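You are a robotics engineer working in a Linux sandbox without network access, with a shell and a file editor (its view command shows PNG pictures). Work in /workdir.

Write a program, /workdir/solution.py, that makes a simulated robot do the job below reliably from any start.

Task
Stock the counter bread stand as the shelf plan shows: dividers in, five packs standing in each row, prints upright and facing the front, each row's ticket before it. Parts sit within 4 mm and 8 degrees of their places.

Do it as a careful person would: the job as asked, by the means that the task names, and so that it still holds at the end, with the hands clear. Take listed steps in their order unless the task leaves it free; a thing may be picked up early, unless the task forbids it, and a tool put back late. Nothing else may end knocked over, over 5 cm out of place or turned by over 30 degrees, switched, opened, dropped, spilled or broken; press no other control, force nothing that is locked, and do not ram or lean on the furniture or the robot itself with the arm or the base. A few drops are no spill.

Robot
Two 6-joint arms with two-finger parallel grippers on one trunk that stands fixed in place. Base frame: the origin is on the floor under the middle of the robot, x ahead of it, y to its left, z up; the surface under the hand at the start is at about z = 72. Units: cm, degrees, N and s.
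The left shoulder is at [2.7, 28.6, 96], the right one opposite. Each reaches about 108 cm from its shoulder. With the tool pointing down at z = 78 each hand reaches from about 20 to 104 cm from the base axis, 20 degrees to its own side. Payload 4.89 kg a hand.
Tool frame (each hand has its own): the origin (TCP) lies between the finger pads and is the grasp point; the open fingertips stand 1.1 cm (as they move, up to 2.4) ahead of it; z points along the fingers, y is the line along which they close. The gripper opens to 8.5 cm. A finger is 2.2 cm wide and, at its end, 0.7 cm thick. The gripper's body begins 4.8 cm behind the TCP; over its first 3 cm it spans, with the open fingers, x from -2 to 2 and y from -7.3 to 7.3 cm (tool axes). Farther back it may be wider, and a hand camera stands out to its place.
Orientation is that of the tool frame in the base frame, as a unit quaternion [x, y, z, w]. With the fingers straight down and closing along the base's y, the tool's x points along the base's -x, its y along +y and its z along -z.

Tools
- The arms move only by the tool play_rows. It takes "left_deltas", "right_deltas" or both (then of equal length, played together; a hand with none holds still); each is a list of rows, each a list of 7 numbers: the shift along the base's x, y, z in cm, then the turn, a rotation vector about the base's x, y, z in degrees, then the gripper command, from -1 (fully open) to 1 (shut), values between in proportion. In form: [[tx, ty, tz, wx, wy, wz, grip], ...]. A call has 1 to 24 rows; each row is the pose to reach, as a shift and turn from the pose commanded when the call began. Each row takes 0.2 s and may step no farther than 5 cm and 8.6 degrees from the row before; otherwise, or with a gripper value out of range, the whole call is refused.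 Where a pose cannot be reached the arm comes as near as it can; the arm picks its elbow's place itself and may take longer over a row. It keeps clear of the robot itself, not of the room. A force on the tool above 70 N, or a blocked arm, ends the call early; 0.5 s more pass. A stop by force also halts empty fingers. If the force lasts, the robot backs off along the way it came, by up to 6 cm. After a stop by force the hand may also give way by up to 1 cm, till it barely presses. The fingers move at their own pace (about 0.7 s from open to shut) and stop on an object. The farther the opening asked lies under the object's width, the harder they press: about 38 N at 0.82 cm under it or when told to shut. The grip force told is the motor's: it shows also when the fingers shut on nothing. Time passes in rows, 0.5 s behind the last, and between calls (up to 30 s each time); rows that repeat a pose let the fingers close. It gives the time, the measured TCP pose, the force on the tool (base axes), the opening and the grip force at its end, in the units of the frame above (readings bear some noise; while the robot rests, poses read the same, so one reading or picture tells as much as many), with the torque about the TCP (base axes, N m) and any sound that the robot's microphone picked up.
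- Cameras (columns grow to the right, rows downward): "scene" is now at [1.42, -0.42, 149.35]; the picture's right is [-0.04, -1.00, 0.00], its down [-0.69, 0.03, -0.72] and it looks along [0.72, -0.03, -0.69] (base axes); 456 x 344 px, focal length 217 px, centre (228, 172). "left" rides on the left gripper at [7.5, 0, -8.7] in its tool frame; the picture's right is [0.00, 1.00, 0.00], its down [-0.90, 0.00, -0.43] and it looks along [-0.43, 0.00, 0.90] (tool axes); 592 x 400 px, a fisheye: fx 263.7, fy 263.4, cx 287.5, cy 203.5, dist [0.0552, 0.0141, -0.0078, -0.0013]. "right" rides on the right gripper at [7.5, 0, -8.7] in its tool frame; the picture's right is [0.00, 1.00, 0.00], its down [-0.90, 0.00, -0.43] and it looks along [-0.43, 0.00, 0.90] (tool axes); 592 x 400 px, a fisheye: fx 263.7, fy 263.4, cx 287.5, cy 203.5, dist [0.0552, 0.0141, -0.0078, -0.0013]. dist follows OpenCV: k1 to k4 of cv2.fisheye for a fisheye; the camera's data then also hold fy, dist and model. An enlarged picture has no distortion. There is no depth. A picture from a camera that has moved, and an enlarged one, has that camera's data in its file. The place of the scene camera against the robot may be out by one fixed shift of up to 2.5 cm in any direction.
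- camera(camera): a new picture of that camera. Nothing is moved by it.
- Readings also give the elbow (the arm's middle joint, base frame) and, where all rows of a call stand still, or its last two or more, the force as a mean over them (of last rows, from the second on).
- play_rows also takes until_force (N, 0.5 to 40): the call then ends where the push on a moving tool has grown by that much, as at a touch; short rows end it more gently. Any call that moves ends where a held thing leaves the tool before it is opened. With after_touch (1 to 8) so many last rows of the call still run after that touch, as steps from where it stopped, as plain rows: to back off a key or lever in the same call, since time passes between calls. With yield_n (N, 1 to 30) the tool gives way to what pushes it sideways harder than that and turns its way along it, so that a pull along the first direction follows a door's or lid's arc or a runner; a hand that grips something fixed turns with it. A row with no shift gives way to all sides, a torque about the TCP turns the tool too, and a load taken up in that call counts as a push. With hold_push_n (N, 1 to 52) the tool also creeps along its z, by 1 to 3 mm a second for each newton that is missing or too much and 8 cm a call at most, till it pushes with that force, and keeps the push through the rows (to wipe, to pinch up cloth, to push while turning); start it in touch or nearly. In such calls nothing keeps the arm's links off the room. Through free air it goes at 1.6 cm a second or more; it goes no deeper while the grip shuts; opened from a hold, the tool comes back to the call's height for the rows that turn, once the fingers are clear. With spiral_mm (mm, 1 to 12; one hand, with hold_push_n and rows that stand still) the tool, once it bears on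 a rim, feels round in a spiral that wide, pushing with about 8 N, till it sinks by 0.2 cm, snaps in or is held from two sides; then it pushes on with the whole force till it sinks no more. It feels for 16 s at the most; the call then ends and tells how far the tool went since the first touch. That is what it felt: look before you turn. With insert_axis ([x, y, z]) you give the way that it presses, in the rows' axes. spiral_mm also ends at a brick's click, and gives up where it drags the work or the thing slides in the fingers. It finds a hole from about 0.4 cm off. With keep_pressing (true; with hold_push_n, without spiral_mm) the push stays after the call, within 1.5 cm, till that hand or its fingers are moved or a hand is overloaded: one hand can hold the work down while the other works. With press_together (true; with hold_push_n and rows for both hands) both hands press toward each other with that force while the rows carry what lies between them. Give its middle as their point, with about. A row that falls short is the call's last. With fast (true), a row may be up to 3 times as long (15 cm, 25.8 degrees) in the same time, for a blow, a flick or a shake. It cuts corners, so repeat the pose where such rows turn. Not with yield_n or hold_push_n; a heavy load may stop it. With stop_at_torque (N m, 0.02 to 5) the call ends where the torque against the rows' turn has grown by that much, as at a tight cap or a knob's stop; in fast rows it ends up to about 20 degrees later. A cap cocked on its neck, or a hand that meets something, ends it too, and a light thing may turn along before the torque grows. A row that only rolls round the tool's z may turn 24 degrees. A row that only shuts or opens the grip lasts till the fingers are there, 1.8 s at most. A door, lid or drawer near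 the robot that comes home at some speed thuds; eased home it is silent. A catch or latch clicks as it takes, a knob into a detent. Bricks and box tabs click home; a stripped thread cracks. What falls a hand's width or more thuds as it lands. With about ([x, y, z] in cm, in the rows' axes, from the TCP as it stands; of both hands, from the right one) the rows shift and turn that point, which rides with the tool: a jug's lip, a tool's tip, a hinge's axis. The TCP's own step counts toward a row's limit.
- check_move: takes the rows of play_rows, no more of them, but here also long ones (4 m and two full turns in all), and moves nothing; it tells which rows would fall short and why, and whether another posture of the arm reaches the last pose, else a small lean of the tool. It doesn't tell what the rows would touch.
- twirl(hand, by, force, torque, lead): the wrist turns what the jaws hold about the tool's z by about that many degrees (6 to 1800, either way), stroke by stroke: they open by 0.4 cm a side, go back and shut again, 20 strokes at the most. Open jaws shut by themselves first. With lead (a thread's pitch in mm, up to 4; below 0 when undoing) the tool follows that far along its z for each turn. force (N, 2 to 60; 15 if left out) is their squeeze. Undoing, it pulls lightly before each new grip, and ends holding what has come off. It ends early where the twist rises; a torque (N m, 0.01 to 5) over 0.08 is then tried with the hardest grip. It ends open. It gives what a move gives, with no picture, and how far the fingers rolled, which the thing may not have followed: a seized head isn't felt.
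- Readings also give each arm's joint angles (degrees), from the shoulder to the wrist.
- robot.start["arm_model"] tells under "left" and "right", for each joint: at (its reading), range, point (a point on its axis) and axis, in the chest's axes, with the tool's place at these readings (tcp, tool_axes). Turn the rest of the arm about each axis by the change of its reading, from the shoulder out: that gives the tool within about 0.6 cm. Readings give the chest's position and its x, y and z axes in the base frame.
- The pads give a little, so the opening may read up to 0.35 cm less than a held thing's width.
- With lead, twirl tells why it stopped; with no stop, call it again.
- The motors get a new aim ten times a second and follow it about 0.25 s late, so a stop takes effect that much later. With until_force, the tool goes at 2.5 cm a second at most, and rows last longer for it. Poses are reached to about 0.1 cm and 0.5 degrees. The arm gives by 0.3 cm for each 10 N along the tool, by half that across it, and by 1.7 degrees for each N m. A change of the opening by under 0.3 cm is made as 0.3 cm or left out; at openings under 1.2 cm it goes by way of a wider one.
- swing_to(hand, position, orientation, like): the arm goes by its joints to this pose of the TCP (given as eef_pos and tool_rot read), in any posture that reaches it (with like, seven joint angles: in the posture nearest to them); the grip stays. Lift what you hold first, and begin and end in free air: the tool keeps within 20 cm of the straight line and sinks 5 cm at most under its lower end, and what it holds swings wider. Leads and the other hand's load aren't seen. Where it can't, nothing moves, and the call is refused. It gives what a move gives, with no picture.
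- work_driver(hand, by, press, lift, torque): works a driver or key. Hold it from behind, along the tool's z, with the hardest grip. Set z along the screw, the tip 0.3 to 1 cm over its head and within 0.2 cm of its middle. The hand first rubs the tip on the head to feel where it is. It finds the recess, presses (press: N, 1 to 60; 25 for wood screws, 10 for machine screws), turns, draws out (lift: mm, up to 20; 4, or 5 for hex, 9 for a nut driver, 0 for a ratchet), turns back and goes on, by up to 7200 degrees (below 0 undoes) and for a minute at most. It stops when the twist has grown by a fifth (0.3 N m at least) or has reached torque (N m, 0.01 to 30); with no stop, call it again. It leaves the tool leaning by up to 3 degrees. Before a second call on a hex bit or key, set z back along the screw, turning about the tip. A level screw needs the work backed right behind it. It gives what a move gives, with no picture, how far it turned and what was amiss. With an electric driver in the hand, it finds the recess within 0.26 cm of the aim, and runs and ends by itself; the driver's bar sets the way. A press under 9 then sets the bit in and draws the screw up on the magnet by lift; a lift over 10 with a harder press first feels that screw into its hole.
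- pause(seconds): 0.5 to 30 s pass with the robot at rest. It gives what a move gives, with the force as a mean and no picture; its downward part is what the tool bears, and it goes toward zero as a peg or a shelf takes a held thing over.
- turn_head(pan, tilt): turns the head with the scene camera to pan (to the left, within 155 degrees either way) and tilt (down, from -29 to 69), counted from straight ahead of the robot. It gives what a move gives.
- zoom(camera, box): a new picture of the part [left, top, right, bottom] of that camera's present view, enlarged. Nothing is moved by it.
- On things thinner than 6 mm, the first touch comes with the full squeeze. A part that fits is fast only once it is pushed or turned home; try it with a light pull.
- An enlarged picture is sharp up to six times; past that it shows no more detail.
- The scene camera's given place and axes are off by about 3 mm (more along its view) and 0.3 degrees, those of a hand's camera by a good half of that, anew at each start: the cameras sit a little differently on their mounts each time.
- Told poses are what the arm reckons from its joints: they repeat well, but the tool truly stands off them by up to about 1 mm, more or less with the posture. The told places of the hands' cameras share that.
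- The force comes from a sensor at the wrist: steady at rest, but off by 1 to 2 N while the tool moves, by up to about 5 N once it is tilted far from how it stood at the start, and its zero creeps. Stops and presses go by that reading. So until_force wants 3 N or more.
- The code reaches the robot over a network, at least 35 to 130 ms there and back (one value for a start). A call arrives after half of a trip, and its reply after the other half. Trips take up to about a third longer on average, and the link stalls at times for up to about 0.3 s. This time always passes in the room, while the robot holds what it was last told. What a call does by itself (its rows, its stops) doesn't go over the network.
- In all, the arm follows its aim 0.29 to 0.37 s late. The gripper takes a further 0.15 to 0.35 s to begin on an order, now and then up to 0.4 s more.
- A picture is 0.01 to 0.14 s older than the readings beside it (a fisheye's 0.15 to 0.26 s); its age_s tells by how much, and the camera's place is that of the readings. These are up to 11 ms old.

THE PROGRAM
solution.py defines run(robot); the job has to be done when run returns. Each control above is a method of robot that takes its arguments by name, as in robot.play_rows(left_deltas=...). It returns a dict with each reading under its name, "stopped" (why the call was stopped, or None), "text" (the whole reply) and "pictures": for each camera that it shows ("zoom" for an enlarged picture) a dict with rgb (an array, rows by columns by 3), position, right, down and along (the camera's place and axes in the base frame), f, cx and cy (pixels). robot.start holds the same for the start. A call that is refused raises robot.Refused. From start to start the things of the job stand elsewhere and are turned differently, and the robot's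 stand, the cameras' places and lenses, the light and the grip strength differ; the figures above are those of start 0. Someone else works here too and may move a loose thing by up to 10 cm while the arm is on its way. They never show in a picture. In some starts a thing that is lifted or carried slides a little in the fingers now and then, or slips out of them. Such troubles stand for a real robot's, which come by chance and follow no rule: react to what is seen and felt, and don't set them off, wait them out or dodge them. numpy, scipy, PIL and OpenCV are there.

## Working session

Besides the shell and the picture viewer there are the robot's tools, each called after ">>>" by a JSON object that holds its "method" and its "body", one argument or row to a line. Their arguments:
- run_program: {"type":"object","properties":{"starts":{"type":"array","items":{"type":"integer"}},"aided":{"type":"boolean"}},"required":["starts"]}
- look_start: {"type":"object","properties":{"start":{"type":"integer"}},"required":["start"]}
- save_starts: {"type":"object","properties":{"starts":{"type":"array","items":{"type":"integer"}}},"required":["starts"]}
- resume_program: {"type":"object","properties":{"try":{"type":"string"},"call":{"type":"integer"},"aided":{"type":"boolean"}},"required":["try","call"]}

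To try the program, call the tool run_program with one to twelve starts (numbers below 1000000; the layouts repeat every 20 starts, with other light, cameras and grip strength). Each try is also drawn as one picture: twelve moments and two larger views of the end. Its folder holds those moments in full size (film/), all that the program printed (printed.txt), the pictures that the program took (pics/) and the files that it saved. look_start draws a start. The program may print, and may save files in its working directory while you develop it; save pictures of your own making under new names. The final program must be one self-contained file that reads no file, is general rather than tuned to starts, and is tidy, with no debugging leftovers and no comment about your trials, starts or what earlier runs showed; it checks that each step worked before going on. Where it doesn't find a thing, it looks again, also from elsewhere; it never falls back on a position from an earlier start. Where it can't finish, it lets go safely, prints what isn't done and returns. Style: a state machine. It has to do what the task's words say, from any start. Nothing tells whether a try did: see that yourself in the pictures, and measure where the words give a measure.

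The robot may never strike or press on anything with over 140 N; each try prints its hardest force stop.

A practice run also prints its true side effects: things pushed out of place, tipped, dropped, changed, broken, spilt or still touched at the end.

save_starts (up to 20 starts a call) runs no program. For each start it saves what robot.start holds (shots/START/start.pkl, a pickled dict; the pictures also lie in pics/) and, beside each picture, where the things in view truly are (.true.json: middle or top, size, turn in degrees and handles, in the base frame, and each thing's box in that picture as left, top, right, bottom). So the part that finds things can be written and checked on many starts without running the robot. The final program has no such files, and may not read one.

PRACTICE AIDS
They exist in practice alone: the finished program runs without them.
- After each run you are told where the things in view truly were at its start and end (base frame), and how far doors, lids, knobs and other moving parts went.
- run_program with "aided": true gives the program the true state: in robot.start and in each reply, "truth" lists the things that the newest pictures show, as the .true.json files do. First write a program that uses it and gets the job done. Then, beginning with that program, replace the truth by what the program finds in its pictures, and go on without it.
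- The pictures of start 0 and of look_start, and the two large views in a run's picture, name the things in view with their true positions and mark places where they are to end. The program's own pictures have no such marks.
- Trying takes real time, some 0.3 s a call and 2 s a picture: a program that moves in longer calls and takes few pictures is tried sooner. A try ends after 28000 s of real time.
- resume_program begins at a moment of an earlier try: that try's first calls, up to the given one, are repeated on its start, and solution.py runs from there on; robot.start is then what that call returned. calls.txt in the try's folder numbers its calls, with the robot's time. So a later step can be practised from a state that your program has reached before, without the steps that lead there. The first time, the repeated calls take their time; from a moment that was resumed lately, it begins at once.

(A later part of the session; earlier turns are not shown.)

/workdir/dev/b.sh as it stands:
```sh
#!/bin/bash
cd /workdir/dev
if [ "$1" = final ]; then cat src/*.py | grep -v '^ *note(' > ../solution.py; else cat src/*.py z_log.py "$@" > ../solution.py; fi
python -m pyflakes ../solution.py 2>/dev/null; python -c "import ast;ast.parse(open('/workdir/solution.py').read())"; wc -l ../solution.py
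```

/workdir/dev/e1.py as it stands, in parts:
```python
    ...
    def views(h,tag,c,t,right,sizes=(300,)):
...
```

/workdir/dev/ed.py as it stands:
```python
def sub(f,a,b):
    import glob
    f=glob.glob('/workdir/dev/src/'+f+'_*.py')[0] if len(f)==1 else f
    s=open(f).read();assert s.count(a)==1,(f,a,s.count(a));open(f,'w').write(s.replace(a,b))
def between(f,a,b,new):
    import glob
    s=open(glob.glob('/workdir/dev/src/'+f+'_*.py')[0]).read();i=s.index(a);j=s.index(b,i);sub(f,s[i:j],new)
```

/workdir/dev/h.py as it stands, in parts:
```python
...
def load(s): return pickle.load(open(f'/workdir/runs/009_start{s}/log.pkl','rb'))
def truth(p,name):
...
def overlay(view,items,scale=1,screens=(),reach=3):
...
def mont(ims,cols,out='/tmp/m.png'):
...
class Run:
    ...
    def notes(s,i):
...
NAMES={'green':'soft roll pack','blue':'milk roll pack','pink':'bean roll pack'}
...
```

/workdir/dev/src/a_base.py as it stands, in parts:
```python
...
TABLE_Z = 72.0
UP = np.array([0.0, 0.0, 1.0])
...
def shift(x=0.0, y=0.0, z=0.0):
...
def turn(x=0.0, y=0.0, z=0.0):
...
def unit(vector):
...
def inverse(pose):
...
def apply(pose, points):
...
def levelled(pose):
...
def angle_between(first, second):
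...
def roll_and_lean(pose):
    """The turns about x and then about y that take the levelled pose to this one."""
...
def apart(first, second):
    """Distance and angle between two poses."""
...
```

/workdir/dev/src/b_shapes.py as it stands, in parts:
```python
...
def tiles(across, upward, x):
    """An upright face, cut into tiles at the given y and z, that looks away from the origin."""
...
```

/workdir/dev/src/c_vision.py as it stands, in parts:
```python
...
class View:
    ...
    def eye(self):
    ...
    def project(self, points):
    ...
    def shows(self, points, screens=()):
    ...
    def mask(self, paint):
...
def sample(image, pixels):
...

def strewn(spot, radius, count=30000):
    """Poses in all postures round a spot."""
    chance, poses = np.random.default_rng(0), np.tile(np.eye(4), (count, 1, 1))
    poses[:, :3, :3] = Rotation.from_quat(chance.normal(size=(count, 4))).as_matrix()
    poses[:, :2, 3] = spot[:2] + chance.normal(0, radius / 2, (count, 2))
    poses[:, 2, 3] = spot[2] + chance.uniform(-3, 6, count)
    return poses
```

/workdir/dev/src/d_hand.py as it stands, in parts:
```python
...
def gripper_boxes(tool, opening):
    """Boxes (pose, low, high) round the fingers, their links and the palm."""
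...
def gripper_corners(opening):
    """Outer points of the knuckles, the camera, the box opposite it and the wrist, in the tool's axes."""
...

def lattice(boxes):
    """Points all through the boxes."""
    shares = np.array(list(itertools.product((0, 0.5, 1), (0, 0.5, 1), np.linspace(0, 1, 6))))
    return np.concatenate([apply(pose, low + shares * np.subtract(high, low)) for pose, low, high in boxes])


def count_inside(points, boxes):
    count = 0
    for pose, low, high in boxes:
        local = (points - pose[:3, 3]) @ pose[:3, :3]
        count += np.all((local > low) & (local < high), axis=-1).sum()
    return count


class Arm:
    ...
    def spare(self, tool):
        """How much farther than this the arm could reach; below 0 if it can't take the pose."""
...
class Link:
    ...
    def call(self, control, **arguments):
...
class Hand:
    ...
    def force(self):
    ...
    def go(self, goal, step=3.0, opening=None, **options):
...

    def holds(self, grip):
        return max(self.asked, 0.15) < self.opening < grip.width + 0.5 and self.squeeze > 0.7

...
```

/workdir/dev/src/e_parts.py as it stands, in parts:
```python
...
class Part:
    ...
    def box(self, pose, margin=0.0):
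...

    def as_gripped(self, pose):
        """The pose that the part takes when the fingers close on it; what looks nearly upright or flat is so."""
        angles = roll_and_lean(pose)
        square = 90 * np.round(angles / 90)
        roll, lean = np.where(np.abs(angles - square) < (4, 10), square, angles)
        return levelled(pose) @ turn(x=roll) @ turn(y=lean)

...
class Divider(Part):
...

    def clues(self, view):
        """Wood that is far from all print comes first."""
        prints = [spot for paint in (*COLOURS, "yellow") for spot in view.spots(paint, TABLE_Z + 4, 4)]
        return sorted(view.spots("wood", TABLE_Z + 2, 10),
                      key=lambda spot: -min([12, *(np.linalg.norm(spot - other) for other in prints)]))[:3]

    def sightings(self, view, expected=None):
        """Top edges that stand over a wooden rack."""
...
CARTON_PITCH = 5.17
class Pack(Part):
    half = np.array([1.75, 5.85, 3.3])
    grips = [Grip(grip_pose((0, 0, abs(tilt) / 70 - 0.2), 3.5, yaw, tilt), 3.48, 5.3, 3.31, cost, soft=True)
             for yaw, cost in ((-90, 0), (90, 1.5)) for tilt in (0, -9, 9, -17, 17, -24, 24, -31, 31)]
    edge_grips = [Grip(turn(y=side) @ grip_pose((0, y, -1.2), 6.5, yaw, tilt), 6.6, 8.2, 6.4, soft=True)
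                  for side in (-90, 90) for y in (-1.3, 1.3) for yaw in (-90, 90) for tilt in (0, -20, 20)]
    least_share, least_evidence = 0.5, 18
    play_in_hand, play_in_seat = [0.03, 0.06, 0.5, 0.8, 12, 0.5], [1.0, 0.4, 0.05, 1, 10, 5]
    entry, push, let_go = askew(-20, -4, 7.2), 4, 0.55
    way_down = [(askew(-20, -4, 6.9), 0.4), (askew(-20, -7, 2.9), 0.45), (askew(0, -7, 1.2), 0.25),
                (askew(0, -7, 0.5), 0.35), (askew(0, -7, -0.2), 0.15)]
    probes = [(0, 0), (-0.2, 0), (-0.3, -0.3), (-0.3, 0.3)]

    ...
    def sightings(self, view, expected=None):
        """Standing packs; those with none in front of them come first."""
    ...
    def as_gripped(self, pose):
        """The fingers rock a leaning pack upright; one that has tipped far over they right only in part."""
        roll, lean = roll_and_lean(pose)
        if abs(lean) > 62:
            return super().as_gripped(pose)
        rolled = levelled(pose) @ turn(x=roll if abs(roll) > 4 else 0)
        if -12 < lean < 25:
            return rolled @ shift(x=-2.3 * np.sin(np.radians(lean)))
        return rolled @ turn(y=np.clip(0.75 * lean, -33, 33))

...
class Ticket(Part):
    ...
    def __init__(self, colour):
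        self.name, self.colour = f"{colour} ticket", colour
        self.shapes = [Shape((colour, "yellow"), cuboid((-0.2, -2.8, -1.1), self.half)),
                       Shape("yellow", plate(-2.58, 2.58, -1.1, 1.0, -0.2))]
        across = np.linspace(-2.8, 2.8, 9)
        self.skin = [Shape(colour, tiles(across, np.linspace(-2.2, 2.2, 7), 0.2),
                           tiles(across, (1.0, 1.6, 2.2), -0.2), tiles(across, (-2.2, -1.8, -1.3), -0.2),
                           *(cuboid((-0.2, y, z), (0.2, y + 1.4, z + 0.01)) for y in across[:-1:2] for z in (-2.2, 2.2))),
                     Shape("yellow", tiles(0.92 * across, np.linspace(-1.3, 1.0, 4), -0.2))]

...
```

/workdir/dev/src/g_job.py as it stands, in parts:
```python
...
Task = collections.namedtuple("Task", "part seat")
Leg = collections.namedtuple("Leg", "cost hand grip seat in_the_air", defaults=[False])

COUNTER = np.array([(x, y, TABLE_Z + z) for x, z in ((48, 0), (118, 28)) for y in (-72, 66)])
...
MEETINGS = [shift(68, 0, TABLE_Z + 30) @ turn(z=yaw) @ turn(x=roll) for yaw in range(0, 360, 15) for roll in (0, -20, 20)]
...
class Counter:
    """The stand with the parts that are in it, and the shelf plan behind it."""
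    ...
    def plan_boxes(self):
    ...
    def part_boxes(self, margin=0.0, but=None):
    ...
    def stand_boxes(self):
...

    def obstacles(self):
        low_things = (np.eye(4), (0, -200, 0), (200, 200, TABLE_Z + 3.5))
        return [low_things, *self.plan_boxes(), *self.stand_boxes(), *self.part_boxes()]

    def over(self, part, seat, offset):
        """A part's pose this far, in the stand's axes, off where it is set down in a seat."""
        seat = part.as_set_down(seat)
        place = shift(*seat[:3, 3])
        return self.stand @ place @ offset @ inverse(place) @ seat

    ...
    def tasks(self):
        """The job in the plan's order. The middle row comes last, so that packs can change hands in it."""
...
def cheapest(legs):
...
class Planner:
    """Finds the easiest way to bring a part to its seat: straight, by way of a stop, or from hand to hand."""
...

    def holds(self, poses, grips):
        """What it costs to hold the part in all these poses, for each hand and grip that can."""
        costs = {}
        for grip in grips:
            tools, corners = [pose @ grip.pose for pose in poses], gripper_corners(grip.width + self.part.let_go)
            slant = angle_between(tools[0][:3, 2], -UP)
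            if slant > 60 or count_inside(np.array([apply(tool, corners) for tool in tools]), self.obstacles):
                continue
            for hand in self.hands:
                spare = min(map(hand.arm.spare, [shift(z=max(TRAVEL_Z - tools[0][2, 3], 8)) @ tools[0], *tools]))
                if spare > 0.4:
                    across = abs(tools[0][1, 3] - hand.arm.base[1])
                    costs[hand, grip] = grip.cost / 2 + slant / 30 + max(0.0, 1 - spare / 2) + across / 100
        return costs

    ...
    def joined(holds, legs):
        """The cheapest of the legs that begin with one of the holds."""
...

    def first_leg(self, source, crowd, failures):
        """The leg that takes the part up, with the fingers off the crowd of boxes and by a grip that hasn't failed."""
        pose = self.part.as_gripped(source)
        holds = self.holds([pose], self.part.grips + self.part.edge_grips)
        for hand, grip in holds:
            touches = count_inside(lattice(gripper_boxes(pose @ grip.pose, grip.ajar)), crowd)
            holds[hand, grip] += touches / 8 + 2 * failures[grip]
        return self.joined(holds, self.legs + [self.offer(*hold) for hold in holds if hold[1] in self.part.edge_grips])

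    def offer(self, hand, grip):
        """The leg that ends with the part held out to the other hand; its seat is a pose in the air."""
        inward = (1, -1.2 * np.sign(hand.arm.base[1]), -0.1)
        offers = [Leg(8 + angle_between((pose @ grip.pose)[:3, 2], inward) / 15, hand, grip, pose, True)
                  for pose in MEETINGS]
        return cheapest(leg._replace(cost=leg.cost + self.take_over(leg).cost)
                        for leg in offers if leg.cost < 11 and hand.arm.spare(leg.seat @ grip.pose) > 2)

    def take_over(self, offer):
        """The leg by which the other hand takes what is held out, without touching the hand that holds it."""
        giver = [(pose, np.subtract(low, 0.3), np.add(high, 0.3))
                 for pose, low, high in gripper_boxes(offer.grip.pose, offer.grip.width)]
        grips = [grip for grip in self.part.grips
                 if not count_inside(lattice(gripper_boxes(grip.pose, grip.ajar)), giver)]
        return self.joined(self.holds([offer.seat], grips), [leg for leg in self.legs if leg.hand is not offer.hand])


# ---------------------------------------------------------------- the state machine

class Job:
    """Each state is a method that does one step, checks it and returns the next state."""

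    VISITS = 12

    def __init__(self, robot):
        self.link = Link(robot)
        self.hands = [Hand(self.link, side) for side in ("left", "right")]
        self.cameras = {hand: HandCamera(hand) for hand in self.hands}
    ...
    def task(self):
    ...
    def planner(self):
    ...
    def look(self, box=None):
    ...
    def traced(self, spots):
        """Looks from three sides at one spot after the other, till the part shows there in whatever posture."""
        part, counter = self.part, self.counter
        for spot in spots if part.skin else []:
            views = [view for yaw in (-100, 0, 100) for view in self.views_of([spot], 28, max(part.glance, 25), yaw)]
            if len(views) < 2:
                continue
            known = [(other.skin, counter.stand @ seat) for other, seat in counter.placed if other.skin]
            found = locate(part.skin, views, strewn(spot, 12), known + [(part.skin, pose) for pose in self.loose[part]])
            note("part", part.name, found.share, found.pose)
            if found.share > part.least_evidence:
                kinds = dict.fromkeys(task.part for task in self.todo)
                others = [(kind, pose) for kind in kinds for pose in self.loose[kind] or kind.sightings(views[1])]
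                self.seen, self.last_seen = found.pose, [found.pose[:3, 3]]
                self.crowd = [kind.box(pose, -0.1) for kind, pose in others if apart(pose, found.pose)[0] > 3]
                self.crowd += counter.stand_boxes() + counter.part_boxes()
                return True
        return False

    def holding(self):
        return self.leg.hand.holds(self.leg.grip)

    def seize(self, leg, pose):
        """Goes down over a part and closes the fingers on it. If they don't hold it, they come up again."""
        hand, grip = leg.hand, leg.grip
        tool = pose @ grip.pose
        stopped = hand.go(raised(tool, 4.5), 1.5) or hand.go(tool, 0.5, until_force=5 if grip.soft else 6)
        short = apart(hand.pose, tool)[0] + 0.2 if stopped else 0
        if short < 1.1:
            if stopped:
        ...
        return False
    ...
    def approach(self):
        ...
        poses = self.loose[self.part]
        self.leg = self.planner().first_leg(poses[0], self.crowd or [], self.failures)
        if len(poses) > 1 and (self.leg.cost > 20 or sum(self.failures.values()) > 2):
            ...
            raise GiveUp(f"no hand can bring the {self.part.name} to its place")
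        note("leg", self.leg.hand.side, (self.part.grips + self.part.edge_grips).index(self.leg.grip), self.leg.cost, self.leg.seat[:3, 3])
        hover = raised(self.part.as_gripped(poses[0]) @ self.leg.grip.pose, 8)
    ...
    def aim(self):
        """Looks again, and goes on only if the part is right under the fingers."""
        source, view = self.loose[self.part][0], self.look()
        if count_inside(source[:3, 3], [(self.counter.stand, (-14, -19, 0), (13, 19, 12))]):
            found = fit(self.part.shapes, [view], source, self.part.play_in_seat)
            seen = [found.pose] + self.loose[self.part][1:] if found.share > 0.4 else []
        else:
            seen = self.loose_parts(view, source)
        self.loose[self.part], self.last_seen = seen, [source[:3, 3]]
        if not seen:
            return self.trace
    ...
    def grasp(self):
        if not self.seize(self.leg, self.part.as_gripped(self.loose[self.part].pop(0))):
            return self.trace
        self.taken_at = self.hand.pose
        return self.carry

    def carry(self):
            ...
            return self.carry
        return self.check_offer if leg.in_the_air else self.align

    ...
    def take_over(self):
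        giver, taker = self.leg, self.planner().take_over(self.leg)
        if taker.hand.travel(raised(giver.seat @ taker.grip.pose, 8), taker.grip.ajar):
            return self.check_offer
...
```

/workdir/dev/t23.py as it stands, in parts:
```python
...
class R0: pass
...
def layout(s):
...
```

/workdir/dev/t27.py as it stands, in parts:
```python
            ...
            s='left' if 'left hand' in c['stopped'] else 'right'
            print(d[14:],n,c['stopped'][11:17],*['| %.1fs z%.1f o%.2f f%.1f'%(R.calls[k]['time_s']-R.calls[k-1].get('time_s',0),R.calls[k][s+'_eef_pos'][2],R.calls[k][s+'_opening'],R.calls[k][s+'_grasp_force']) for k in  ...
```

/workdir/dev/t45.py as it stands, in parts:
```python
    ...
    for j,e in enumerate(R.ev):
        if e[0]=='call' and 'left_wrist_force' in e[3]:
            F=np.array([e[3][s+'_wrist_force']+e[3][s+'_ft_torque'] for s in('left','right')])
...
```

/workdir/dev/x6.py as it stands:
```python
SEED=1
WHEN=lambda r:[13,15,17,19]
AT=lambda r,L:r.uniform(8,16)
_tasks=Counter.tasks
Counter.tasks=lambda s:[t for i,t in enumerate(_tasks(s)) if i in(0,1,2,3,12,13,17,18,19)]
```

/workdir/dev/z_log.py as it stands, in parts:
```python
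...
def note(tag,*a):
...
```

View /tmp/m.png

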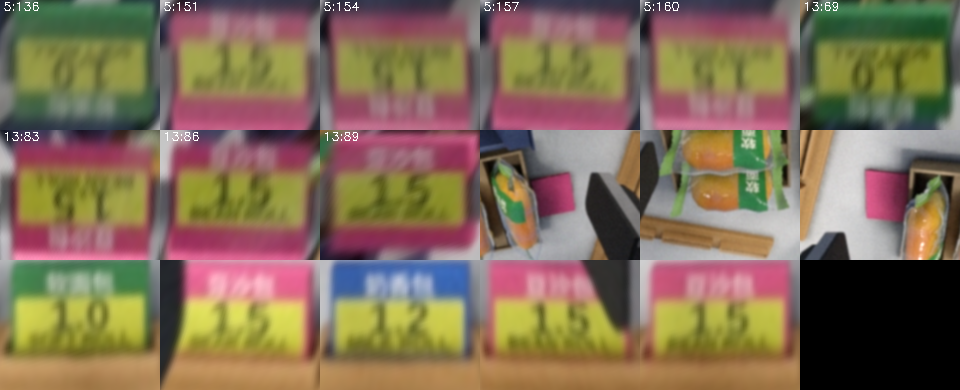

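```bash
cd /workdir/dev && cat > t46.py <<'E'
exec(open('h.py').read())
R=Run(sys.argv[1]);s=sys.argv[2]
for n in range(int(sys.argv[3]),int(sys.argv[4])+1):
    c=R.calls[n]
    if s+'_opening' not in c: continue
    T=sorted(c.get('truth',[]),key=lambda t:np.linalg.norm(np.subtract(t['centre'],c[s+'_eef_pos'])))[:int(os.environ.get('N',1))]
    print(n,c[s+'_eef_pos'],c[s+'_opening'],c[s+'_grasp_force'],c[s+'_wrist_force'],*[(t['centre'],t['tilt']) for t in T],(c['stopped'] or '')[-25:])
E
N=2 python t46.py 027_start5 right 125 141; python t46.py 027_start11 right 98 113
```

```text
125 [50.79, -42.71, 74.33] 8.24 0.1 [-1.1, -0.4, 1.1] ([50.6, -40.9, 73.7], 176) ([62.4, -45.3, 75.6], 63) 
126 [50.81, -42.71, 74.38] 6.84 9.6 [-0.7, -0.3, 0.2] ([50.6, -40.8, 73.7], 176) ([61.8, -45.2, 75.6], 63) 
127 [50.78, -42.71, 74.38] 6.99 0.2 [-1.6, 0.3, 1.1] ([50.5, -40.8, 73.7], 176) ([61.8, -45.2, 75.6], 63) 
128 [50.78, -42.73, 74.37] 6.84 10.3 [-1.9, 0.7, 3.3] ([50.6, -40.8, 73.7], 176) ([61.8, -45.2, 75.6], 63) 
129 [50.77, -42.73, 74.36] 6.99 0.1 [-1.6, 0.3, 1.0] ([50.5, -40.8, 73.7], 176) ([61.8, -45.2, 75.6], 63) 
130 [50.79, -42.74, 74.38] 6.84 10.1 [-1.5, 0.6, 3.4] ([50.6, -40.8, 73.7], 177) ([61.8, -45.2, 75.6], 63) 
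131 [50.78, -42.74, 74.31] 7.08 0.1 [-1.2, 0.4, 0.7] ([50.5, -40.8, 73.7], 176) ([61.8, -45.2, 75.6], 63) 
132 [50.73, -42.76, 74.34] 6.84 9.6 [-0.5, 0.0, 0.0] ([50.5, -40.8, 73.7], 177) ([61.7, -45.2, 75.6], 63) 
133 [50.74, -42.76, 74.34] 7.08 0.1 [-1.2, 0.0, 0.5] ([50.4, -40.8, 73.7], 176) ([61.7, -45.2, 75.6], 63) 
134 [50.76, -42.77, 74.36] 6.79 9.7 [-1.6, -0.2, 0.5] ([50.5, -40.8, 73.7], 177) ([61.7, -45.2, 75.6], 63) 
135 [50.76, -42.77, 74.36] 7.08 0.1 [-0.9, 0.4, 0.9] ([50.5, -40.8, 73.7], 177) ([61.7, -45.2, 75.6], 63) 
136 [50.78, -42.77, 74.38] 6.79 9.4 [-1.2, 0.4, 0.7] ([50.6, -40.8, 73.7], 177) ([61.8, -45.2, 75.6], 63) 
137 [50.78, -42.78, 74.38] 7.08 0.1 [-1.1, 0.3, 1.0] ([50.5, -40.8, 73.7], 177) ([61.8, -45.2, 75.6], 63) 
138 [50.82, -42.78, 74.34] 6.79 9.7 [-1.4, 0.1, 0.5] ([50.6, -40.8, 73.7], 177) ([61.8, -45.2, 75.6], 63) 
139 [50.73, -42.75, 77.24] 6.87 10.6 [-1.1, 0.3, -0.9] ([50.5, -40.7, 76.6], 177) ([61.8, -45.2, 77.6], 56) 
140 [58.94, -20.34, 96.06] 6.84 9.7 [-0.7, -0.6, -0.7] ([59.0, -20.3, 93.9], 104) ([52.3, -11.9, 99.3], 86) 
141 [66.22, -0.4, 101.4] 6.41 0.1 [-2.4, -1.1, 2.0] ([71.8, -3.4, 76.2], 1) ([71.6, -9.6, 76.9], 0) 
98 [57.13, -30.81, 76.51] 8.25 0.1 [-0.5, 1.2, 1.6] ([57.7, -32.8, 76.1], 170) 
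99 [57.12, -30.8, 76.55] 6.8 9.2 [-0.1, 1.1, 1.2] ([57.4, -33.0, 76.2], 166) 
100 [57.11, -30.8, 76.49] 6.99 0.0 [-0.2, 1.2, 0.7] ([57.4, -33.0, 76.2], 166) 
101 [57.11, -30.78, 76.53] 6.8 10.5 [-0.2, 1.6, 2.0] ([57.4, -33.0, 76.2], 166) 
102 [57.11, -30.79, 76.52] 6.99 0.1 [-0.1, 1.4, 0.7] ([57.4, -33.0, 76.2], 166) 
103 [57.1, -30.77, 76.55] 6.84 10.2 [-0.6, 1.1, 3.2] ([57.4, -33.0, 76.2], 166) 
104 [57.12, -30.77, 76.46] 6.99 0.1 [-0.4, 0.6, 0.9] ([57.5, -33.0, 76.2], 166) 
105 [57.1, -30.74, 76.53] 6.84 9.5 [0.4, 0.0, 2.6] ([57.4, -33.0, 76.2], 166) 
106 [57.1, -30.74, 76.53] 6.99 0.0 [1.0, -0.1, 1.0] ([57.5, -33.0, 76.2], 166) 
107 [57.09, -30.73, 76.56] 6.84 10.2 [0.3, 0.0, 3.7] ([57.4, -33.0, 76.2], 166) 
108 [57.09, -30.75, 76.47] 6.99 0.0 [1.1, 0.2, 1.4] ([57.4, -33.0, 76.2], 166) 
109 [57.09, -30.73, 76.51] 6.84 9.7 [1.1, 0.4, 1.6] ([57.4, -33.0, 76.2], 166) 
110 [57.09, -30.74, 76.51] 6.99 0.0 [1.1, 0.4, 1.3] ([57.5, -33.0, 76.2], 166) 
111 [57.09, -30.71, 76.53] 6.84 10.9 [1.1, 0.5, 2.3] ([57.5, -33.1, 76.2], 166) 
112 [57.12, -30.72, 79.46] 6.84 10.7 [0.7, 0.5, 0.7] ([57.5, -33.1, 79.1], 166) 
113 [63.67, -14.12, 96.64] 6.84 10.6 [1.2, 0.8, -1.1] ([65.7, -13.4, 97.8], 142) 
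```

```bash
cd /workdir/dev && cat > e9.py <<'E'
from ed import sub, between
between('d','def lattice','def count_inside','''def filled(pose, low, high):
    """Points all through a box, some half a centimetre apart."""
    steps = [np.linspace(start + 0.1, end - 0.1, int(2 * (end - start)) + 1) for start, end in zip(low, high)]
    return apply(pose, np.stack(np.meshgrid(*steps), axis=-1).reshape(-1, 3))


''')
sub('e','''    def as_gripped(self, pose):
        """The pose that''','''    def body(self, pose):
        return filled(*self.box(pose))

    def right_way_up(self, pose, views):
        """The pose, or else one that looks nearly the same and fits the views better."""
        return pose

    def as_gripped(self, pose):
        """The pose that''')
sub('e','6.5, yaw, tilt), 6.6, 8.2, 6.4, soft=True)','6.9, yaw, tilt), 6.9, 8.2, 6.65, soft=True)')
sub('e','''        if -12 < lean < 25:
            return rolled @ shift(x=-2.3 * np.sin(np.radians(lean)))
''','''        if -12 < lean < 36:
            return rolled @ shift(x=np.interp(lean, (-12, 16, 36), (0.48, -0.63, -0.1)))
''')
sub('e','''    def as_gripped(self, pose):
        """The fingers rock''','''    def body(self, pose):
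        points = super().body(np.eye(4))
        return apply(pose, points[np.sum(np.abs(points / self.half) ** 3, axis=1) < 1])

    def as_gripped(self, pose):
        """The fingers rock''')
sub('e','tiles(across, (1.0, 1.6, 2.2), -0.2), tiles(across, (-2.2, -1.8, -1.3), -0.2)','tiles(across, (1.05, 1.6, 2.2), -0.2), tiles(across, (-2.2, -1.6, -1.05), -0.2)')
sub('e','np.linspace(-1.3, 1.0, 4)','np.linspace(-1.05, 1.05, 4)')
sub('e','''    def clues(self, view):
        return [pose[:3, 3]''','''    def right_way_up(self, pose, views):
        """Its top is where the pale lettering is."""
        view = min(views, key=lambda view: unit(apply(inverse(pose), view.eye))[0])
        lettering = [[(-0.2, y, z) for y in np.linspace(-1.2, 1.2, 13)] for z in (1.4, 1.6, 1.8)]

        def paleness(way):
            colour = sample(view.colour, view.project(apply(way, lettering)))
            return np.median(colour.min(2) / (colour.max(2) + 0.01))

        return max((pose, pose @ turn(x=180)), key=paleness)

    def clues(self, view):
        return [pose[:3, 3]''')
sub('c','''def strewn(''','''def woodwork(views, spot):
    """Points in the low cartons and racks round a spot."""
    tops = filled(shift(*spot[:2], TABLE_Z + 2.2), (-9, -9, -0.1), (9, 9, 0.1))
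    votes = sum((sample(view.mask("wood"), view.project(tops)[None])[0] - 0.55) * view.shows(tops) for view in views)
    return np.concatenate([tops[votes > 0] - depth * UP for depth in (0, 0.5, 1, 1.5, 2)])


def strewn(''')
between('g','    def obstacles','    def over(','''    def obstacles(self):
        return [*self.plan_boxes(), *self.stand_boxes(), *self.part_boxes()]

''')
sub('g','''Leg = collections.namedtuple("Leg", "cost hand grip seat in_the_air", defaults=[False])
''','''# A part's way in one grip. in_the_air: seat is then a pose in the base frame; aside: see Planner.first_leg.
Leg = collections.namedtuple("Leg", "cost hand grip seat in_the_air aside", defaults=[False, 0.0])
''')
between('g','    def holds(self, poses','            for hand in self.hands:\n                spare','''    def holds(self, poses, grips, clearance=3.5):
        """What it costs to hold the part in all these poses, for each hand and grip that can."""
        costs = {}
        for grip in grips:
            tools, corners = [pose @ grip.pose for pose in poses], gripper_corners(grip.width + self.part.let_go)
            corners, slant = np.array([apply(tool, corners) for tool in tools]), angle_between(tools[0][:3, 2], -UP)
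            if slant > 60 or corners[..., 2].min() < TABLE_Z + clearance or count_inside(corners, self.obstacles):
                continue
''')
between('g','    def first_leg','# ---------------------------------------------------------------- the state machine','''    def first_leg(self, source, crowd, failures):
        """The leg that takes the part up, if possible by a grip that hasn't failed yet.

        A stray part has a crowd of points round it. To keep off them, the open fingers may come down a little aside."""
        part, pose, asides = self.part, self.part.as_gripped(source), {}
        holds = self.holds([pose], part.grips) if crowd is None else self.holds([pose], part.grips + part.edge_grips, 0.6)
        for hand, grip in holds:
            holds[hand, grip] += 2 * failures[grip]
            if crowd is not None:
                touches = {aside: count_inside(crowd, gripper_boxes(pose @ grip.pose @ shift(y=aside), grip.ajar))
                           for aside in np.array([0, -0.5, 0.5]) * (grip.ajar - grip.width - 0.5 * (not grip.soft))}
                cost, asides[grip] = min((count / 8 + 2 * abs(aside), aside) for aside, count in touches.items())
                holds[hand, grip] += cost
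        leg = self.joined(holds, self.legs + [self.offer(*hold) for hold in holds if hold[1] in part.edge_grips])
        return leg._replace(aside=asides.get(leg.grip, 0.0))

    def offer(self, hand, grip):
        """The leg that ends with the part held out to the other hand."""
        inward, grips = (1, -1.2 * np.sign(hand.arm.base[1]), -0.1), self.grips_beside(grip)
        offers = [Leg(8 + angle_between((pose @ grip.pose)[:3, 2], inward) / 12, hand, grip, pose, True)
                  for pose in MEETINGS]
        return cheapest(leg._replace(cost=leg.cost + self.take_over(leg, grips).cost)
                        for leg in offers if leg.cost < 11.5 and hand.arm.spare(leg.seat @ grip.pose) > 2)

    def grips_beside(self, first):
        """The grips by which a second hand can take the part without touching the first."""
        fingers = np.concatenate([filled(pose, np.subtract(low, 0.35), np.add(high, 0.35))
                                  for pose, low, high in gripper_boxes(first.pose, first.width)[:6]])
        return [grip for grip in self.part.grips if not count_inside(fingers, gripper_boxes(grip.pose, grip.ajar))]

    def take_over(self, offer, grips):
        """The leg by which the other hand takes what is held out."""
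        return self.joined(self.holds([offer.seat], grips), [leg for leg in self.legs if leg.hand is not offer.hand])


''')
sub('g','''        giver, taker = self.leg, self.planner().take_over(self.leg)
''','''        giver, planner = self.leg, self.planner()
        taker = planner.take_over(giver, planner.grips_beside(giver.grip))
''')
between('g','            if found.share > part.least_evidence:','    def holding','''            if found.share > part.least_evidence:
                self.seen, self.last_seen = part.right_way_up(found.pose, views), [found.pose[:3, 3]]
                self.crowd = self.crowd_round(self.seen, views)
                return True
        return False

    def crowd_round(self, pose, views):
        """Points in the things that stand round a part."""
        bodies = [kind.body(other) for kind in dict.fromkeys(task.part for task in self.todo)
                  for other in self.loose[kind] or kind.sightings(views[1]) if apart(other, pose)[0] > 3]
        fixed = [filled(*box) for box in self.counter.stand_boxes() + self.counter.part_boxes()]
        points = np.concatenate([woodwork(views, pose[:3, 3]), *bodies, *fixed])
        beyond = np.abs(apply(inverse(pose), points)) - self.part.half
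        return points[(beyond.max(1) > 0) & (beyond.max(1) < 12)]

''')
between('g','        tool = pose @ grip.pose\n        stopped','        stopped = hand.go(raised','''        pose = pose @ shift(*(leg.aside * grip.pose[:3, 1]))
        tool = pose @ grip.pose
''')
sub('g','''        source, view = self.loose[self.part][0], self.look()
''','''        (source, *others), view = self.loose[self.part], self.look()
''')
sub('g','''[found.pose] + self.loose[self.part][1:] if found''','''[found.pose] if found''')
sub('g','''        self.loose[self.part], self.last_seen = seen, [source[:3, 3]]
''','''        if seen and apart(seen[0], source)[0] < 1.5:
            seen += [other for other in others if all(apart(other, pose)[0] > 3 for pose in seen)]
        self.loose[self.part], self.last_seen = seen, [source[:3, 3]]
''')
sub('g','''        if not self.seize(self.leg, self.part.as_gripped(self.loose[self.part].pop(0))):
            return self.trace
        self.taken_at = self.hand.pose
''','''        source, bare = self.loose[self.part].pop(0), self.hand.load()
        self.last_seen = [source[:3, 3]]
        if not self.seize(self.leg, self.part.as_gripped(source)):
            return self.trace
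        self.taken_at = self.hand.pose
        self.hand.go(shift(z=3) @ self.taken_at, 1)
        note("load", self.hand.load() - bare)
''')
sub('d','''    def holds(self, grip):''','''    def load(self):
        self.link.call("pause", seconds=1.0)
        return -self.force[2]

    def holds(self, grip):''')
sub('g','self.leg.cost, self.leg.seat[:3, 3])','self.leg.cost, self.leg.aside, len(poses))')
E
PYTHONPATH=. python e9.py && ./b.sh x_drop.py x6.py; grep -c . ../runs/027_start13/res.txt; RAW=1 O=400 python w.py 400 027_start13:15 16 027_start19:28 29
```

```text
1813 ../solution.py
438
```

View /tmp/m.png

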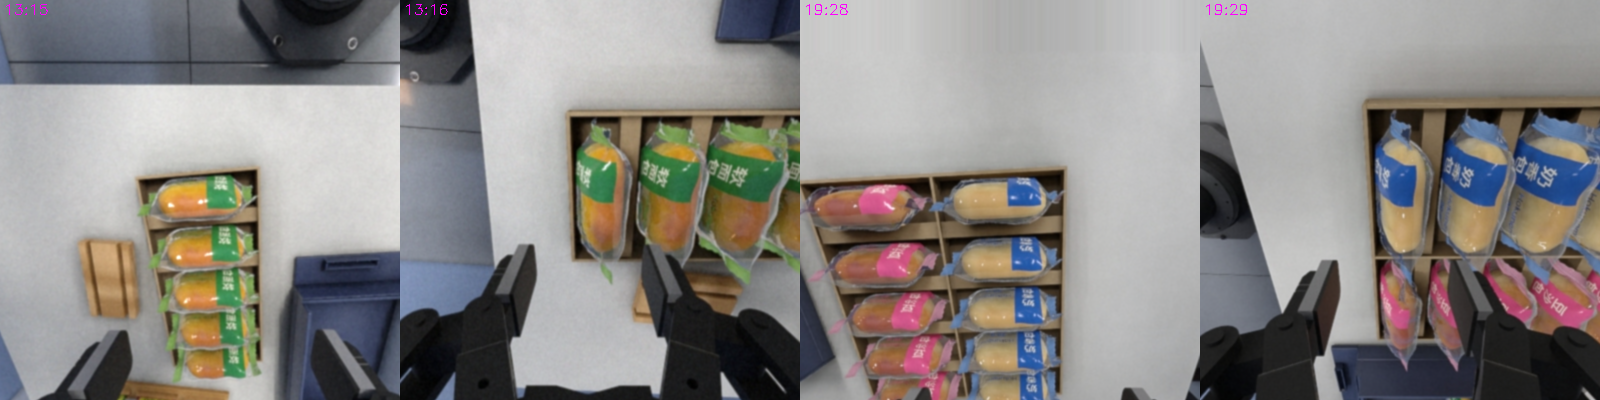

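```bash
cd /workdir/dev && cat > e10.py <<'E'
from ed import sub, between
sub('g','''        if seen and apart(seen[0], source)[0] < 1.5:
            seen += [other for other in others if all(apart(other, pose)[0] > 3 for pose in seen)]
''','')
sub('g','[found.pose] if found','[found.pose, *others] if found')
sub('g','''        return [pose for pose in self.part.sightings(view, expected)
                if not count_inside(pose[:3, 3], self.counter.part_boxes(0.3) + self.counter.plan_boxes())]
''','''        poses = [pose for pose in self.part.sightings(view, expected)
                 if not count_inside(pose[:3, 3], self.counter.part_boxes(0.3) + self.counter.plan_boxes())]
        while isinstance(self.part, Pack) and 0 < len(poses) < sum(task.part is self.part for task in self.todo):
            poses.append(levelled(poses[-1]) @ shift(x=CARTON_PITCH) @ turn(y=15))
        return poses
''')
sub('g','''        """The poses of the parts of the present kind that the view shows, apart from those in their seats."""''','''        """The parts of the present kind that are not in their seats. A file of packs goes on beyond the view."""''')
E
PYTHONPATH=. python e10.py && cat > x6.py <<'E'
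SEED=2
WHEN=lambda r:[8,10,12,14,15,17,19]
AT=lambda r,L:r.uniform(3,15)
_tasks=Counter.tasks
Counter.tasks=lambda s:[t for i,t in enumerate(_tasks(s)) if i not in(7,8,9,10,11)]
E
./b.sh x_drop.py x6.py
```

```text
1814 ../solution.py
```

>>> {"method": "run_program", "body": {
  "starts": [11,13,19,5],
  "aided": true
}}

```text
start 11: the program ran to its end; ended at 62 s after 36 calls; force stops 0; side effects: none; picture: runs/028_start11/film.png
truly, at the start (base frame, cm): counter bread stand middle [70.8, -4.8, 76.0], turned -91.0 degrees; row divider middle [63.6, -45.7, 75.3], turned -85.0 degrees; row divider middle [63.9, -49.3, 75.3], turned -85.0 degrees; fresh soft roll pack middle [58.1, -34.0, 75.7], turned -90.0 degrees; fresh soft roll pack middle [63.3, -34.0, 75.7], turned -90.0 degrees; fresh soft roll pack middle [68.5, -34.0, 75.7], turned -90.0 degrees; fresh soft roll pack middle [73.7, -34.0, 75.7], turned -90.0 degrees; fresh soft roll pack middle [78.8, -33.9, 75.7], turned -91.0 degrees; soft roll ticket middle [89.3, -40.8, 75.0], turned -93.0 degrees; fresh milk roll pack middle [59.9, 38.4, 75.7], turned -73.0 degrees; fresh milk roll pack middle [64.9, 39.9, 75.7], turned -74.0 degrees; fresh milk roll pack middle [69.8, 41.4, 75.7], turned -73.0 degrees; fresh milk roll pack middle [74.8, 42.9, 75.7], turned -73.0 degrees; fresh milk roll pack middle [79.7, 44.4, 75.7], turned -74.0 degrees; milk roll ticket middle [90.1, -25.6, 75.0], turned -93.0 degrees; fresh bean roll pack middle [63.5, 26.4, 75.7], turned -73.0 degrees
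truly, at the end (base frame, cm): counter bread stand middle [70.8, -4.8, 76.0], turned -91.0 degrees; row divider middle [63.6, -45.7, 75.3], turned -85.0 degrees; row divider middle [63.9, -49.3, 75.3], turned -85.0 degrees; fresh soft roll pack middle [58.1, -34.0, 75.7], turned -90.0 degrees; fresh soft roll pack middle [63.3, -34.0, 75.7], turned -90.0 degrees; fresh soft roll pack middle [68.5, -34.0, 75.7], turned -90.0 degrees; fresh soft roll pack middle [73.7, -34.0, 75.7], turned -90.0 degrees; fresh soft roll pack middle [78.8, -33.9, 75.7], turned -91.0 degrees; soft roll ticket middle [89.3, -40.8, 75.0], turned -93.0 degrees; fresh milk roll pack middle [59.9, 38.4, 75.7], turned -73.0 degrees; fresh milk roll pack middle [64.9, 39.9, 75.7], turned -74.0 degrees; fresh milk roll pack middle [69.8, 41.4, 75.7], turned -73.0 degrees; fresh milk roll pack middle [74.8, 42.9, 75.7], turned -73.0 degrees; fresh milk roll pack middle [79.7, 44.4, 75.7], turned -74.0 degrees; milk roll ticket middle [90.1, -25.6, 75.0], turned -93.0 degrees; fresh bean roll pack middle [63.5, 26.4, 75.7], turned -73.0 degrees
CRASH

start 13: the program ran to its end; ended at 61 s after 36 calls; force stops 0; side effects: none; picture: runs/028_start13/film.png
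truly, at the start (base frame, cm): counter bread stand middle [73.4, 1.8, 76.0], turned -87.0 degrees; row divider middle [64.5, -39.7, 75.3], turned -93.0 degrees; row divider middle [64.3, -43.3, 75.3], turned -93.0 degrees; fresh soft roll pack middle [54.2, -29.6, 75.7], turned -86.0 degrees; fresh soft roll pack middle [59.4, -29.2, 75.7], turned -86.0 degrees; fresh soft roll pack middle [64.6, -28.8, 75.7], turned -86.0 degrees; fresh soft roll pack middle [69.8, -28.4, 75.7], turned -86.0 degrees; fresh soft roll pack middle [74.9, -28.0, 75.7], turned -86.0 degrees; soft roll ticket middle [83.7, -45.2, 75.0], turned -98.0 degrees; fresh milk roll pack middle [61.1, 46.8, 75.7], turned -94.0 degrees; fresh milk roll pack middle [66.3, 46.5, 75.7], turned -94.0 degrees; fresh milk roll pack middle [71.5, 46.1, 75.7], turned -94.0 degrees; fresh milk roll pack middle [76.7, 45.8, 75.7], turned -94.0 degrees; fresh milk roll pack middle [81.8, 45.5, 75.7], turned -94.0 degrees; milk roll ticket middle [85.8, -30.1, 75.0], turned -98.0 degrees; fresh bean roll pack middle [60.4, 34.3, 75.7], turned -94.0 degrees
truly, at the end (base frame, cm): counter bread stand middle [73.4, 1.8, 76.0], turned -87.0 degrees; row divider middle [64.5, -39.7, 75.3], turned -93.0 degrees; row divider middle [64.3, -43.3, 75.3], turned -93.0 degrees; fresh soft roll pack middle [54.2, -29.6, 75.7], turned -86.0 degrees; fresh soft roll pack middle [59.4, -29.2, 75.7], turned -86.0 degrees; fresh soft roll pack middle [64.6, -28.8, 75.7], turned -86.0 degrees; fresh soft roll pack middle [69.8, -28.4, 75.7], turned -86.0 degrees; fresh soft roll pack middle [74.9, -28.0, 75.7], turned -86.0 degrees; soft roll ticket middle [83.7, -45.2, 75.0], turned -98.0 degrees; fresh milk roll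 pack middle [61.1, 46.8, 75.7], turned -94.0 degrees; fresh milk roll pack middle [66.3, 46.5, 75.7], turned -94.0 degrees; fresh milk roll pack middle [71.5, 46.1, 75.7], turned -94.0 degrees; fresh milk roll pack middle [76.7, 45.8, 75.7], turned -94.0 degrees; fresh milk roll pack middle [81.8, 45.5, 75.7], turned -94.0 degrees; milk roll ticket middle [85.8, -30.1, 75.0], turned -98.0 degrees; fresh bean roll pack middle [60.4, 34.3, 75.7], turned -94.0 degrees
CRASH

start 19: the program ran to its end; ended at 62 s after 36 calls; force stops 0; side effects: none; picture: runs/028_start19/film.png
truly, at the start (base frame, cm): counter bread stand middle [73.7, -8.9, 76.0], turned -87.0 degrees; row divider middle [75.4, -52.1, 75.3], turned -117.0 degrees; row divider middle [73.7, -55.3, 75.3], turned -117.0 degrees; fresh soft roll pack middle [64.9, -38.3, 75.7], turned -86.0 degrees; fresh soft roll pack middle [70.0, -38.0, 75.7], turned -86.0 degrees; fresh soft roll pack middle [75.2, -37.6, 75.7], turned -86.0 degrees; fresh soft roll pack middle [80.4, -37.2, 75.7], turned -86.0 degrees; fresh soft roll pack middle [85.5, -36.8, 75.7], turned -87.0 degrees; soft roll ticket middle [95.5, -50.6, 75.0], turned -103.0 degrees; fresh milk roll pack middle [67.8, 33.7, 75.7], turned -88.0 degrees; fresh milk roll pack middle [73.0, 34.0, 75.7], turned -88.0 degrees; fresh milk roll pack middle [78.2, 34.2, 75.7], turned -88.0 degrees; fresh milk roll pack middle [83.4, 34.5, 75.7], turned -88.0 degrees; fresh milk roll pack middle [88.5, 34.7, 75.7], turned -88.0 degrees; milk roll ticket middle [99.0, -35.8, 75.0], turned -103.0 degrees; fresh bean roll pack middle [68.4, 21.2, 75.7], turned -88.0 degrees
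truly, at the end (base frame, cm): counter bread stand middle [73.7, -8.9, 76.0], turned -87.0 degrees; row divider middle [75.4, -52.1, 75.3], turned -117.0 degrees; row divider middle [73.7, -55.3, 75.3], turned -117.0 degrees; fresh soft roll pack middle [64.9, -38.3, 75.7], turned -86.0 degrees; fresh soft roll pack middle [70.0, -38.0, 75.7], turned -86.0 degrees; fresh soft roll pack middle [75.2, -37.6, 75.7], turned -86.0 degrees; fresh soft roll pack middle [80.4, -37.2, 75.7], turned -86.0 degrees; fresh soft roll pack middle [85.5, -36.8, 75.7], turned -87.0 degrees; soft roll ticket middle [95.5, -50.6, 75.0], turned -103.0 degrees; fresh milk roll pack middle [67.8, 33.7, 75.7], turned -88.0 degrees; fresh milk roll pack middle [73.0, 34.0, 75.7], turned -88.0 degrees; fresh milk roll pack middle [78.2, 34.2, 75.7], turned -88.0 degrees; fresh milk roll pack middle [83.4, 34.5, 75.7], turned -88.0 degrees; fresh milk roll pack middle [88.5, 34.7, 75.7], turned -88.0 degrees; milk roll ticket middle [99.0, -35.8, 75.0], turned -103.0 degrees; fresh bean roll pack middle [68.4, 21.2, 75.7], turned -88.0 degrees
CRASH

start 5: the program ran to its end; ended at 71 s after 41 calls; force stops 0; side effects: none; picture: runs/028_start5/film.png
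truly, at the start (base frame, cm): counter bread stand middle [69.8, -16.0, 76.0], turned -89.0 degrees; row divider middle [68.3, -59.9, 75.3], turned -97.0 degrees; row divider middle [67.8, -63.5, 75.3], turned -97.0 degrees; fresh soft roll pack middle [57.2, -45.5, 75.7], turned -89.0 degrees; fresh soft roll pack middle [62.4, -45.4, 75.7], turned -89.0 degrees; fresh soft roll pack middle [67.6, -45.3, 75.7], turned -89.0 degrees; fresh soft roll pack middle [72.8, -45.2, 75.7], turned -89.0 degrees; fresh soft roll pack middle [77.9, -45.1, 75.7], turned -90.0 degrees; soft roll ticket middle [91.4, -56.3, 75.0], turned -117.0 degrees; fresh milk roll pack middle [58.0, 25.9, 75.7], turned -67.0 degrees; fresh milk roll pack middle [62.8, 28.0, 75.7], turned -67.0 degrees; fresh milk roll pack middle [67.6, 30.0, 75.7], turned -67.0 degrees; fresh milk roll pack middle [72.4, 32.1, 75.7], turned -67.0 degrees; fresh milk roll pack middle [77.1, 34.1, 75.7], turned -68.0 degrees; milk roll ticket middle [98.3, -42.8, 75.0], turned -117.0 degrees; fresh bean roll pack middle [62.9, 14.4, 75.7], turned -67.0 degrees
truly, at the end (base frame, cm): counter bread stand middle [69.8, -16.0, 76.0], turned -89.0 degrees; row divider middle [68.3, -59.9, 75.3], turned -97.0 degrees; row divider middle [67.8, -63.5, 75.3], turned -97.0 degrees; fresh soft roll pack middle [57.2, -45.5, 75.7], turned -89.0 degrees; fresh soft roll pack middle [62.4, -45.4, 75.7], turned -89.0 degrees; fresh soft roll pack middle [67.6, -45.3, 75.7], turned -89.0 degrees; fresh soft roll pack middle [72.8, -45.2, 75.7], turned -89.0 degrees; fresh soft roll pack middle [77.9, -45.1, 75.7], turned -90.0 degrees; soft roll ticket middle [91.4, -56.3, 75.0], turned -117.0 degrees; fresh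 milk roll pack middle [58.0, 25.9, 75.7], turned -67.0 degrees; fresh milk roll pack middle [62.8, 28.0, 75.7], turned -67.0 degrees; fresh milk roll pack middle [67.6, 30.0, 75.7], turned -67.0 degrees; fresh milk roll pack middle [72.4, 32.1, 75.7], turned -67.0 degrees; fresh milk roll pack middle [77.1, 34.1, 75.7], turned -68.0 degrees; milk roll ticket middle [98.3, -42.8, 75.0], turned -117.0 degrees; fresh bean roll pack middle [62.9, 14.4, 75.7], turned -67.0 degrees
CRASH
```

```bash
cd /workdir/dev && grep -B6 -m1 Error ../runs/028_start5/res.txt
```

```text
  File "solution.py", line 1225, in first_leg
    touches = {aside: count_inside(crowd, gripper_boxes(pose @ grip.pose @ shift(y=aside), grip.ajar))
                      ~~~~~~~~~~~~^^^^^^^^^^^^^^^^^^^^^^^^^^^^^^^^^^^^^^^^^^^^^^^^^^^^^^^^^^^^^^^^^^^^
  File "solution.py", line 545, in count_inside
    local = (points - pose[:3, 3]) @ pose[:3, :3]
             ~~~~~~~^~~~~~~~~~~~~
ValueError: operands could not be broadcast together with shapes (0,) (3,) 
```

```bash
cd /workdir/dev && sed -i 's/self.crowd or \[\]/self.crowd/' src/g_job.py && cat > t47.py <<'E'
# offline: replay traces of a run through traced + planner.  t47.py RUN [idx..]
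_m5=__name__;__name__='x'
exec(open('t23.py').read())
for run in sys.argv[1].split(','):
  R=Run(run);s=int(run.split('start')[1])%20;C,H,src=layout(s);r=R0();r.start=H[0].link.readings
  for i,e in enumerate(R.v):
    n=[x[1] for x in R.notes(i) if x[0]=='part']
    if not n or e[8] not in('trace','check_offer') or (sys.argv[2:] and str(i) not in sys.argv[2:]): continue
    J=Job(r);J.counter=C;C.stand=e[7];T=C.tasks();k=[t.part.name for t in T].index(n[0][0]);J.todo=T[k:];C.placed=T[:2]
    V=iter([R.view(j) for j in(i-2,i-1,i)]);J.views_of=lambda *a:[next(V)];P0=n[0][2]
    if 'pack' in n[0][0]: J.loose[J.part]=[t for t in truth(R.view(i).truth,NAMES[J.part.colour]) if apart(t,P0)[0]>3]
    t0=time.time()
    if not J.traced([P0[:3,3]*[1,1,0]+[2,2,75 if e[8]=='trace' else 102]]): print(i,'none');continue
    o=''
    if e[8]=='trace':
        leg=J.planner().first_leg(J.seen,J.crowd,J.failures);G=J.part.grips+J.part.edge_grips
        o='cost %.1f g%s aside %.1f'%(leg.cost,leg.grip and G.index(leg.grip),leg.aside)
        if leg.in_the_air: pl=J.planner();o+=' taker %d'%G.index(pl.take_over(leg,pl.grips_beside(leg.grip)).grip)
    print(run[9:],i,n[0][0],J.seen[:3,3].round(),roll_and_lean(J.seen).round(),len(J.crowd),o,'%.0fs'%(time.time()-t0),flush=True)
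E
export OMP_NUM_THREADS=1 OPENBLAS_NUM_THREADS=1; python t47.py 027_start5 22 117 133 136 151 154 > /tmp/a.txt & python t47.py 027_start11,027_start19 19 20 56 62 83 86; wait; cat /tmp/a.txt
```

```text
11 19 green pack [ 57. -33.  76.] [ -2. -84.] 8923 cost 13.0 g37 aside -0.6 taker 4 8s
11 62 blue pack [66. 28. 79.] [-15.   5.] 11237 cost 1.1 g0 aside 0.0 6s
11 83 pink ticket [ 82. -28.  75.] [ -5. -47.] 10454 cost 3.9 g0 aside 0.4 4s
11 86 pink ticket [ 82. -27.  74.] [ 40. -91.] 10604 cost inf g0 aside 0.0 3s
19 20 green pack [ 64. -38.  76.] [ -1. -37.] 11304 cost 1.9 g2 aside 0.0 6s
19 56 pink ticket [ 90. -39.  72.] [ -18. -131.] 3606 cost inf g0 aside 0.0 2s
5 22 green pack [ 51. -41.  74.] [ -4. -92.] 5927 cost 12.5 g37 aside 0.0 taker 4 7s
5 117 blue pack [72. 32. 76.] [-5. 28.] 6680 cost 11.7 g1 aside 0.0 5s
5 133 green ticket [ 85. -52.  72.] [ -0. -92.] 1626 cost 9.5 g25 aside 0.0 taker 0 5s
5 136 green ticket [ 68.  -0. 102.] [ -1. 178.] 0  4s
5 151 pink ticket [ 68.   0. 102.] [ -1. 180.] 0  3s
5 154 pink ticket [ 68.   0. 102.] [18. -1.] 0  3s
```

```bash
cd /workdir/dev && cat > t48.py <<'E'
exec(open('h.py').read())
ims=[]
for run,i in(('027_start5',22),('027_start19',56)):
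    R=Run(run);V=[R.view(j) for j in(i-2,i-1,i)];P=R.notes(i)[0][1][2];W=woodwork(V,P[:3,3]);W=W[W[:,2]>74]
    for v in V:
        im=overlay(v,[],2)
        for p in v.project(W): cv2.circle(im,tuple((2*p).astype(int).tolist()),1,(255,0,0),-1)
        ims.append(cv2.getRectSubPix(im,(330,330),tuple(map(float,2*v.project(P[:3,3])))))
mont(ims,3)
E
python t48.py
```

```text
(no output)
```

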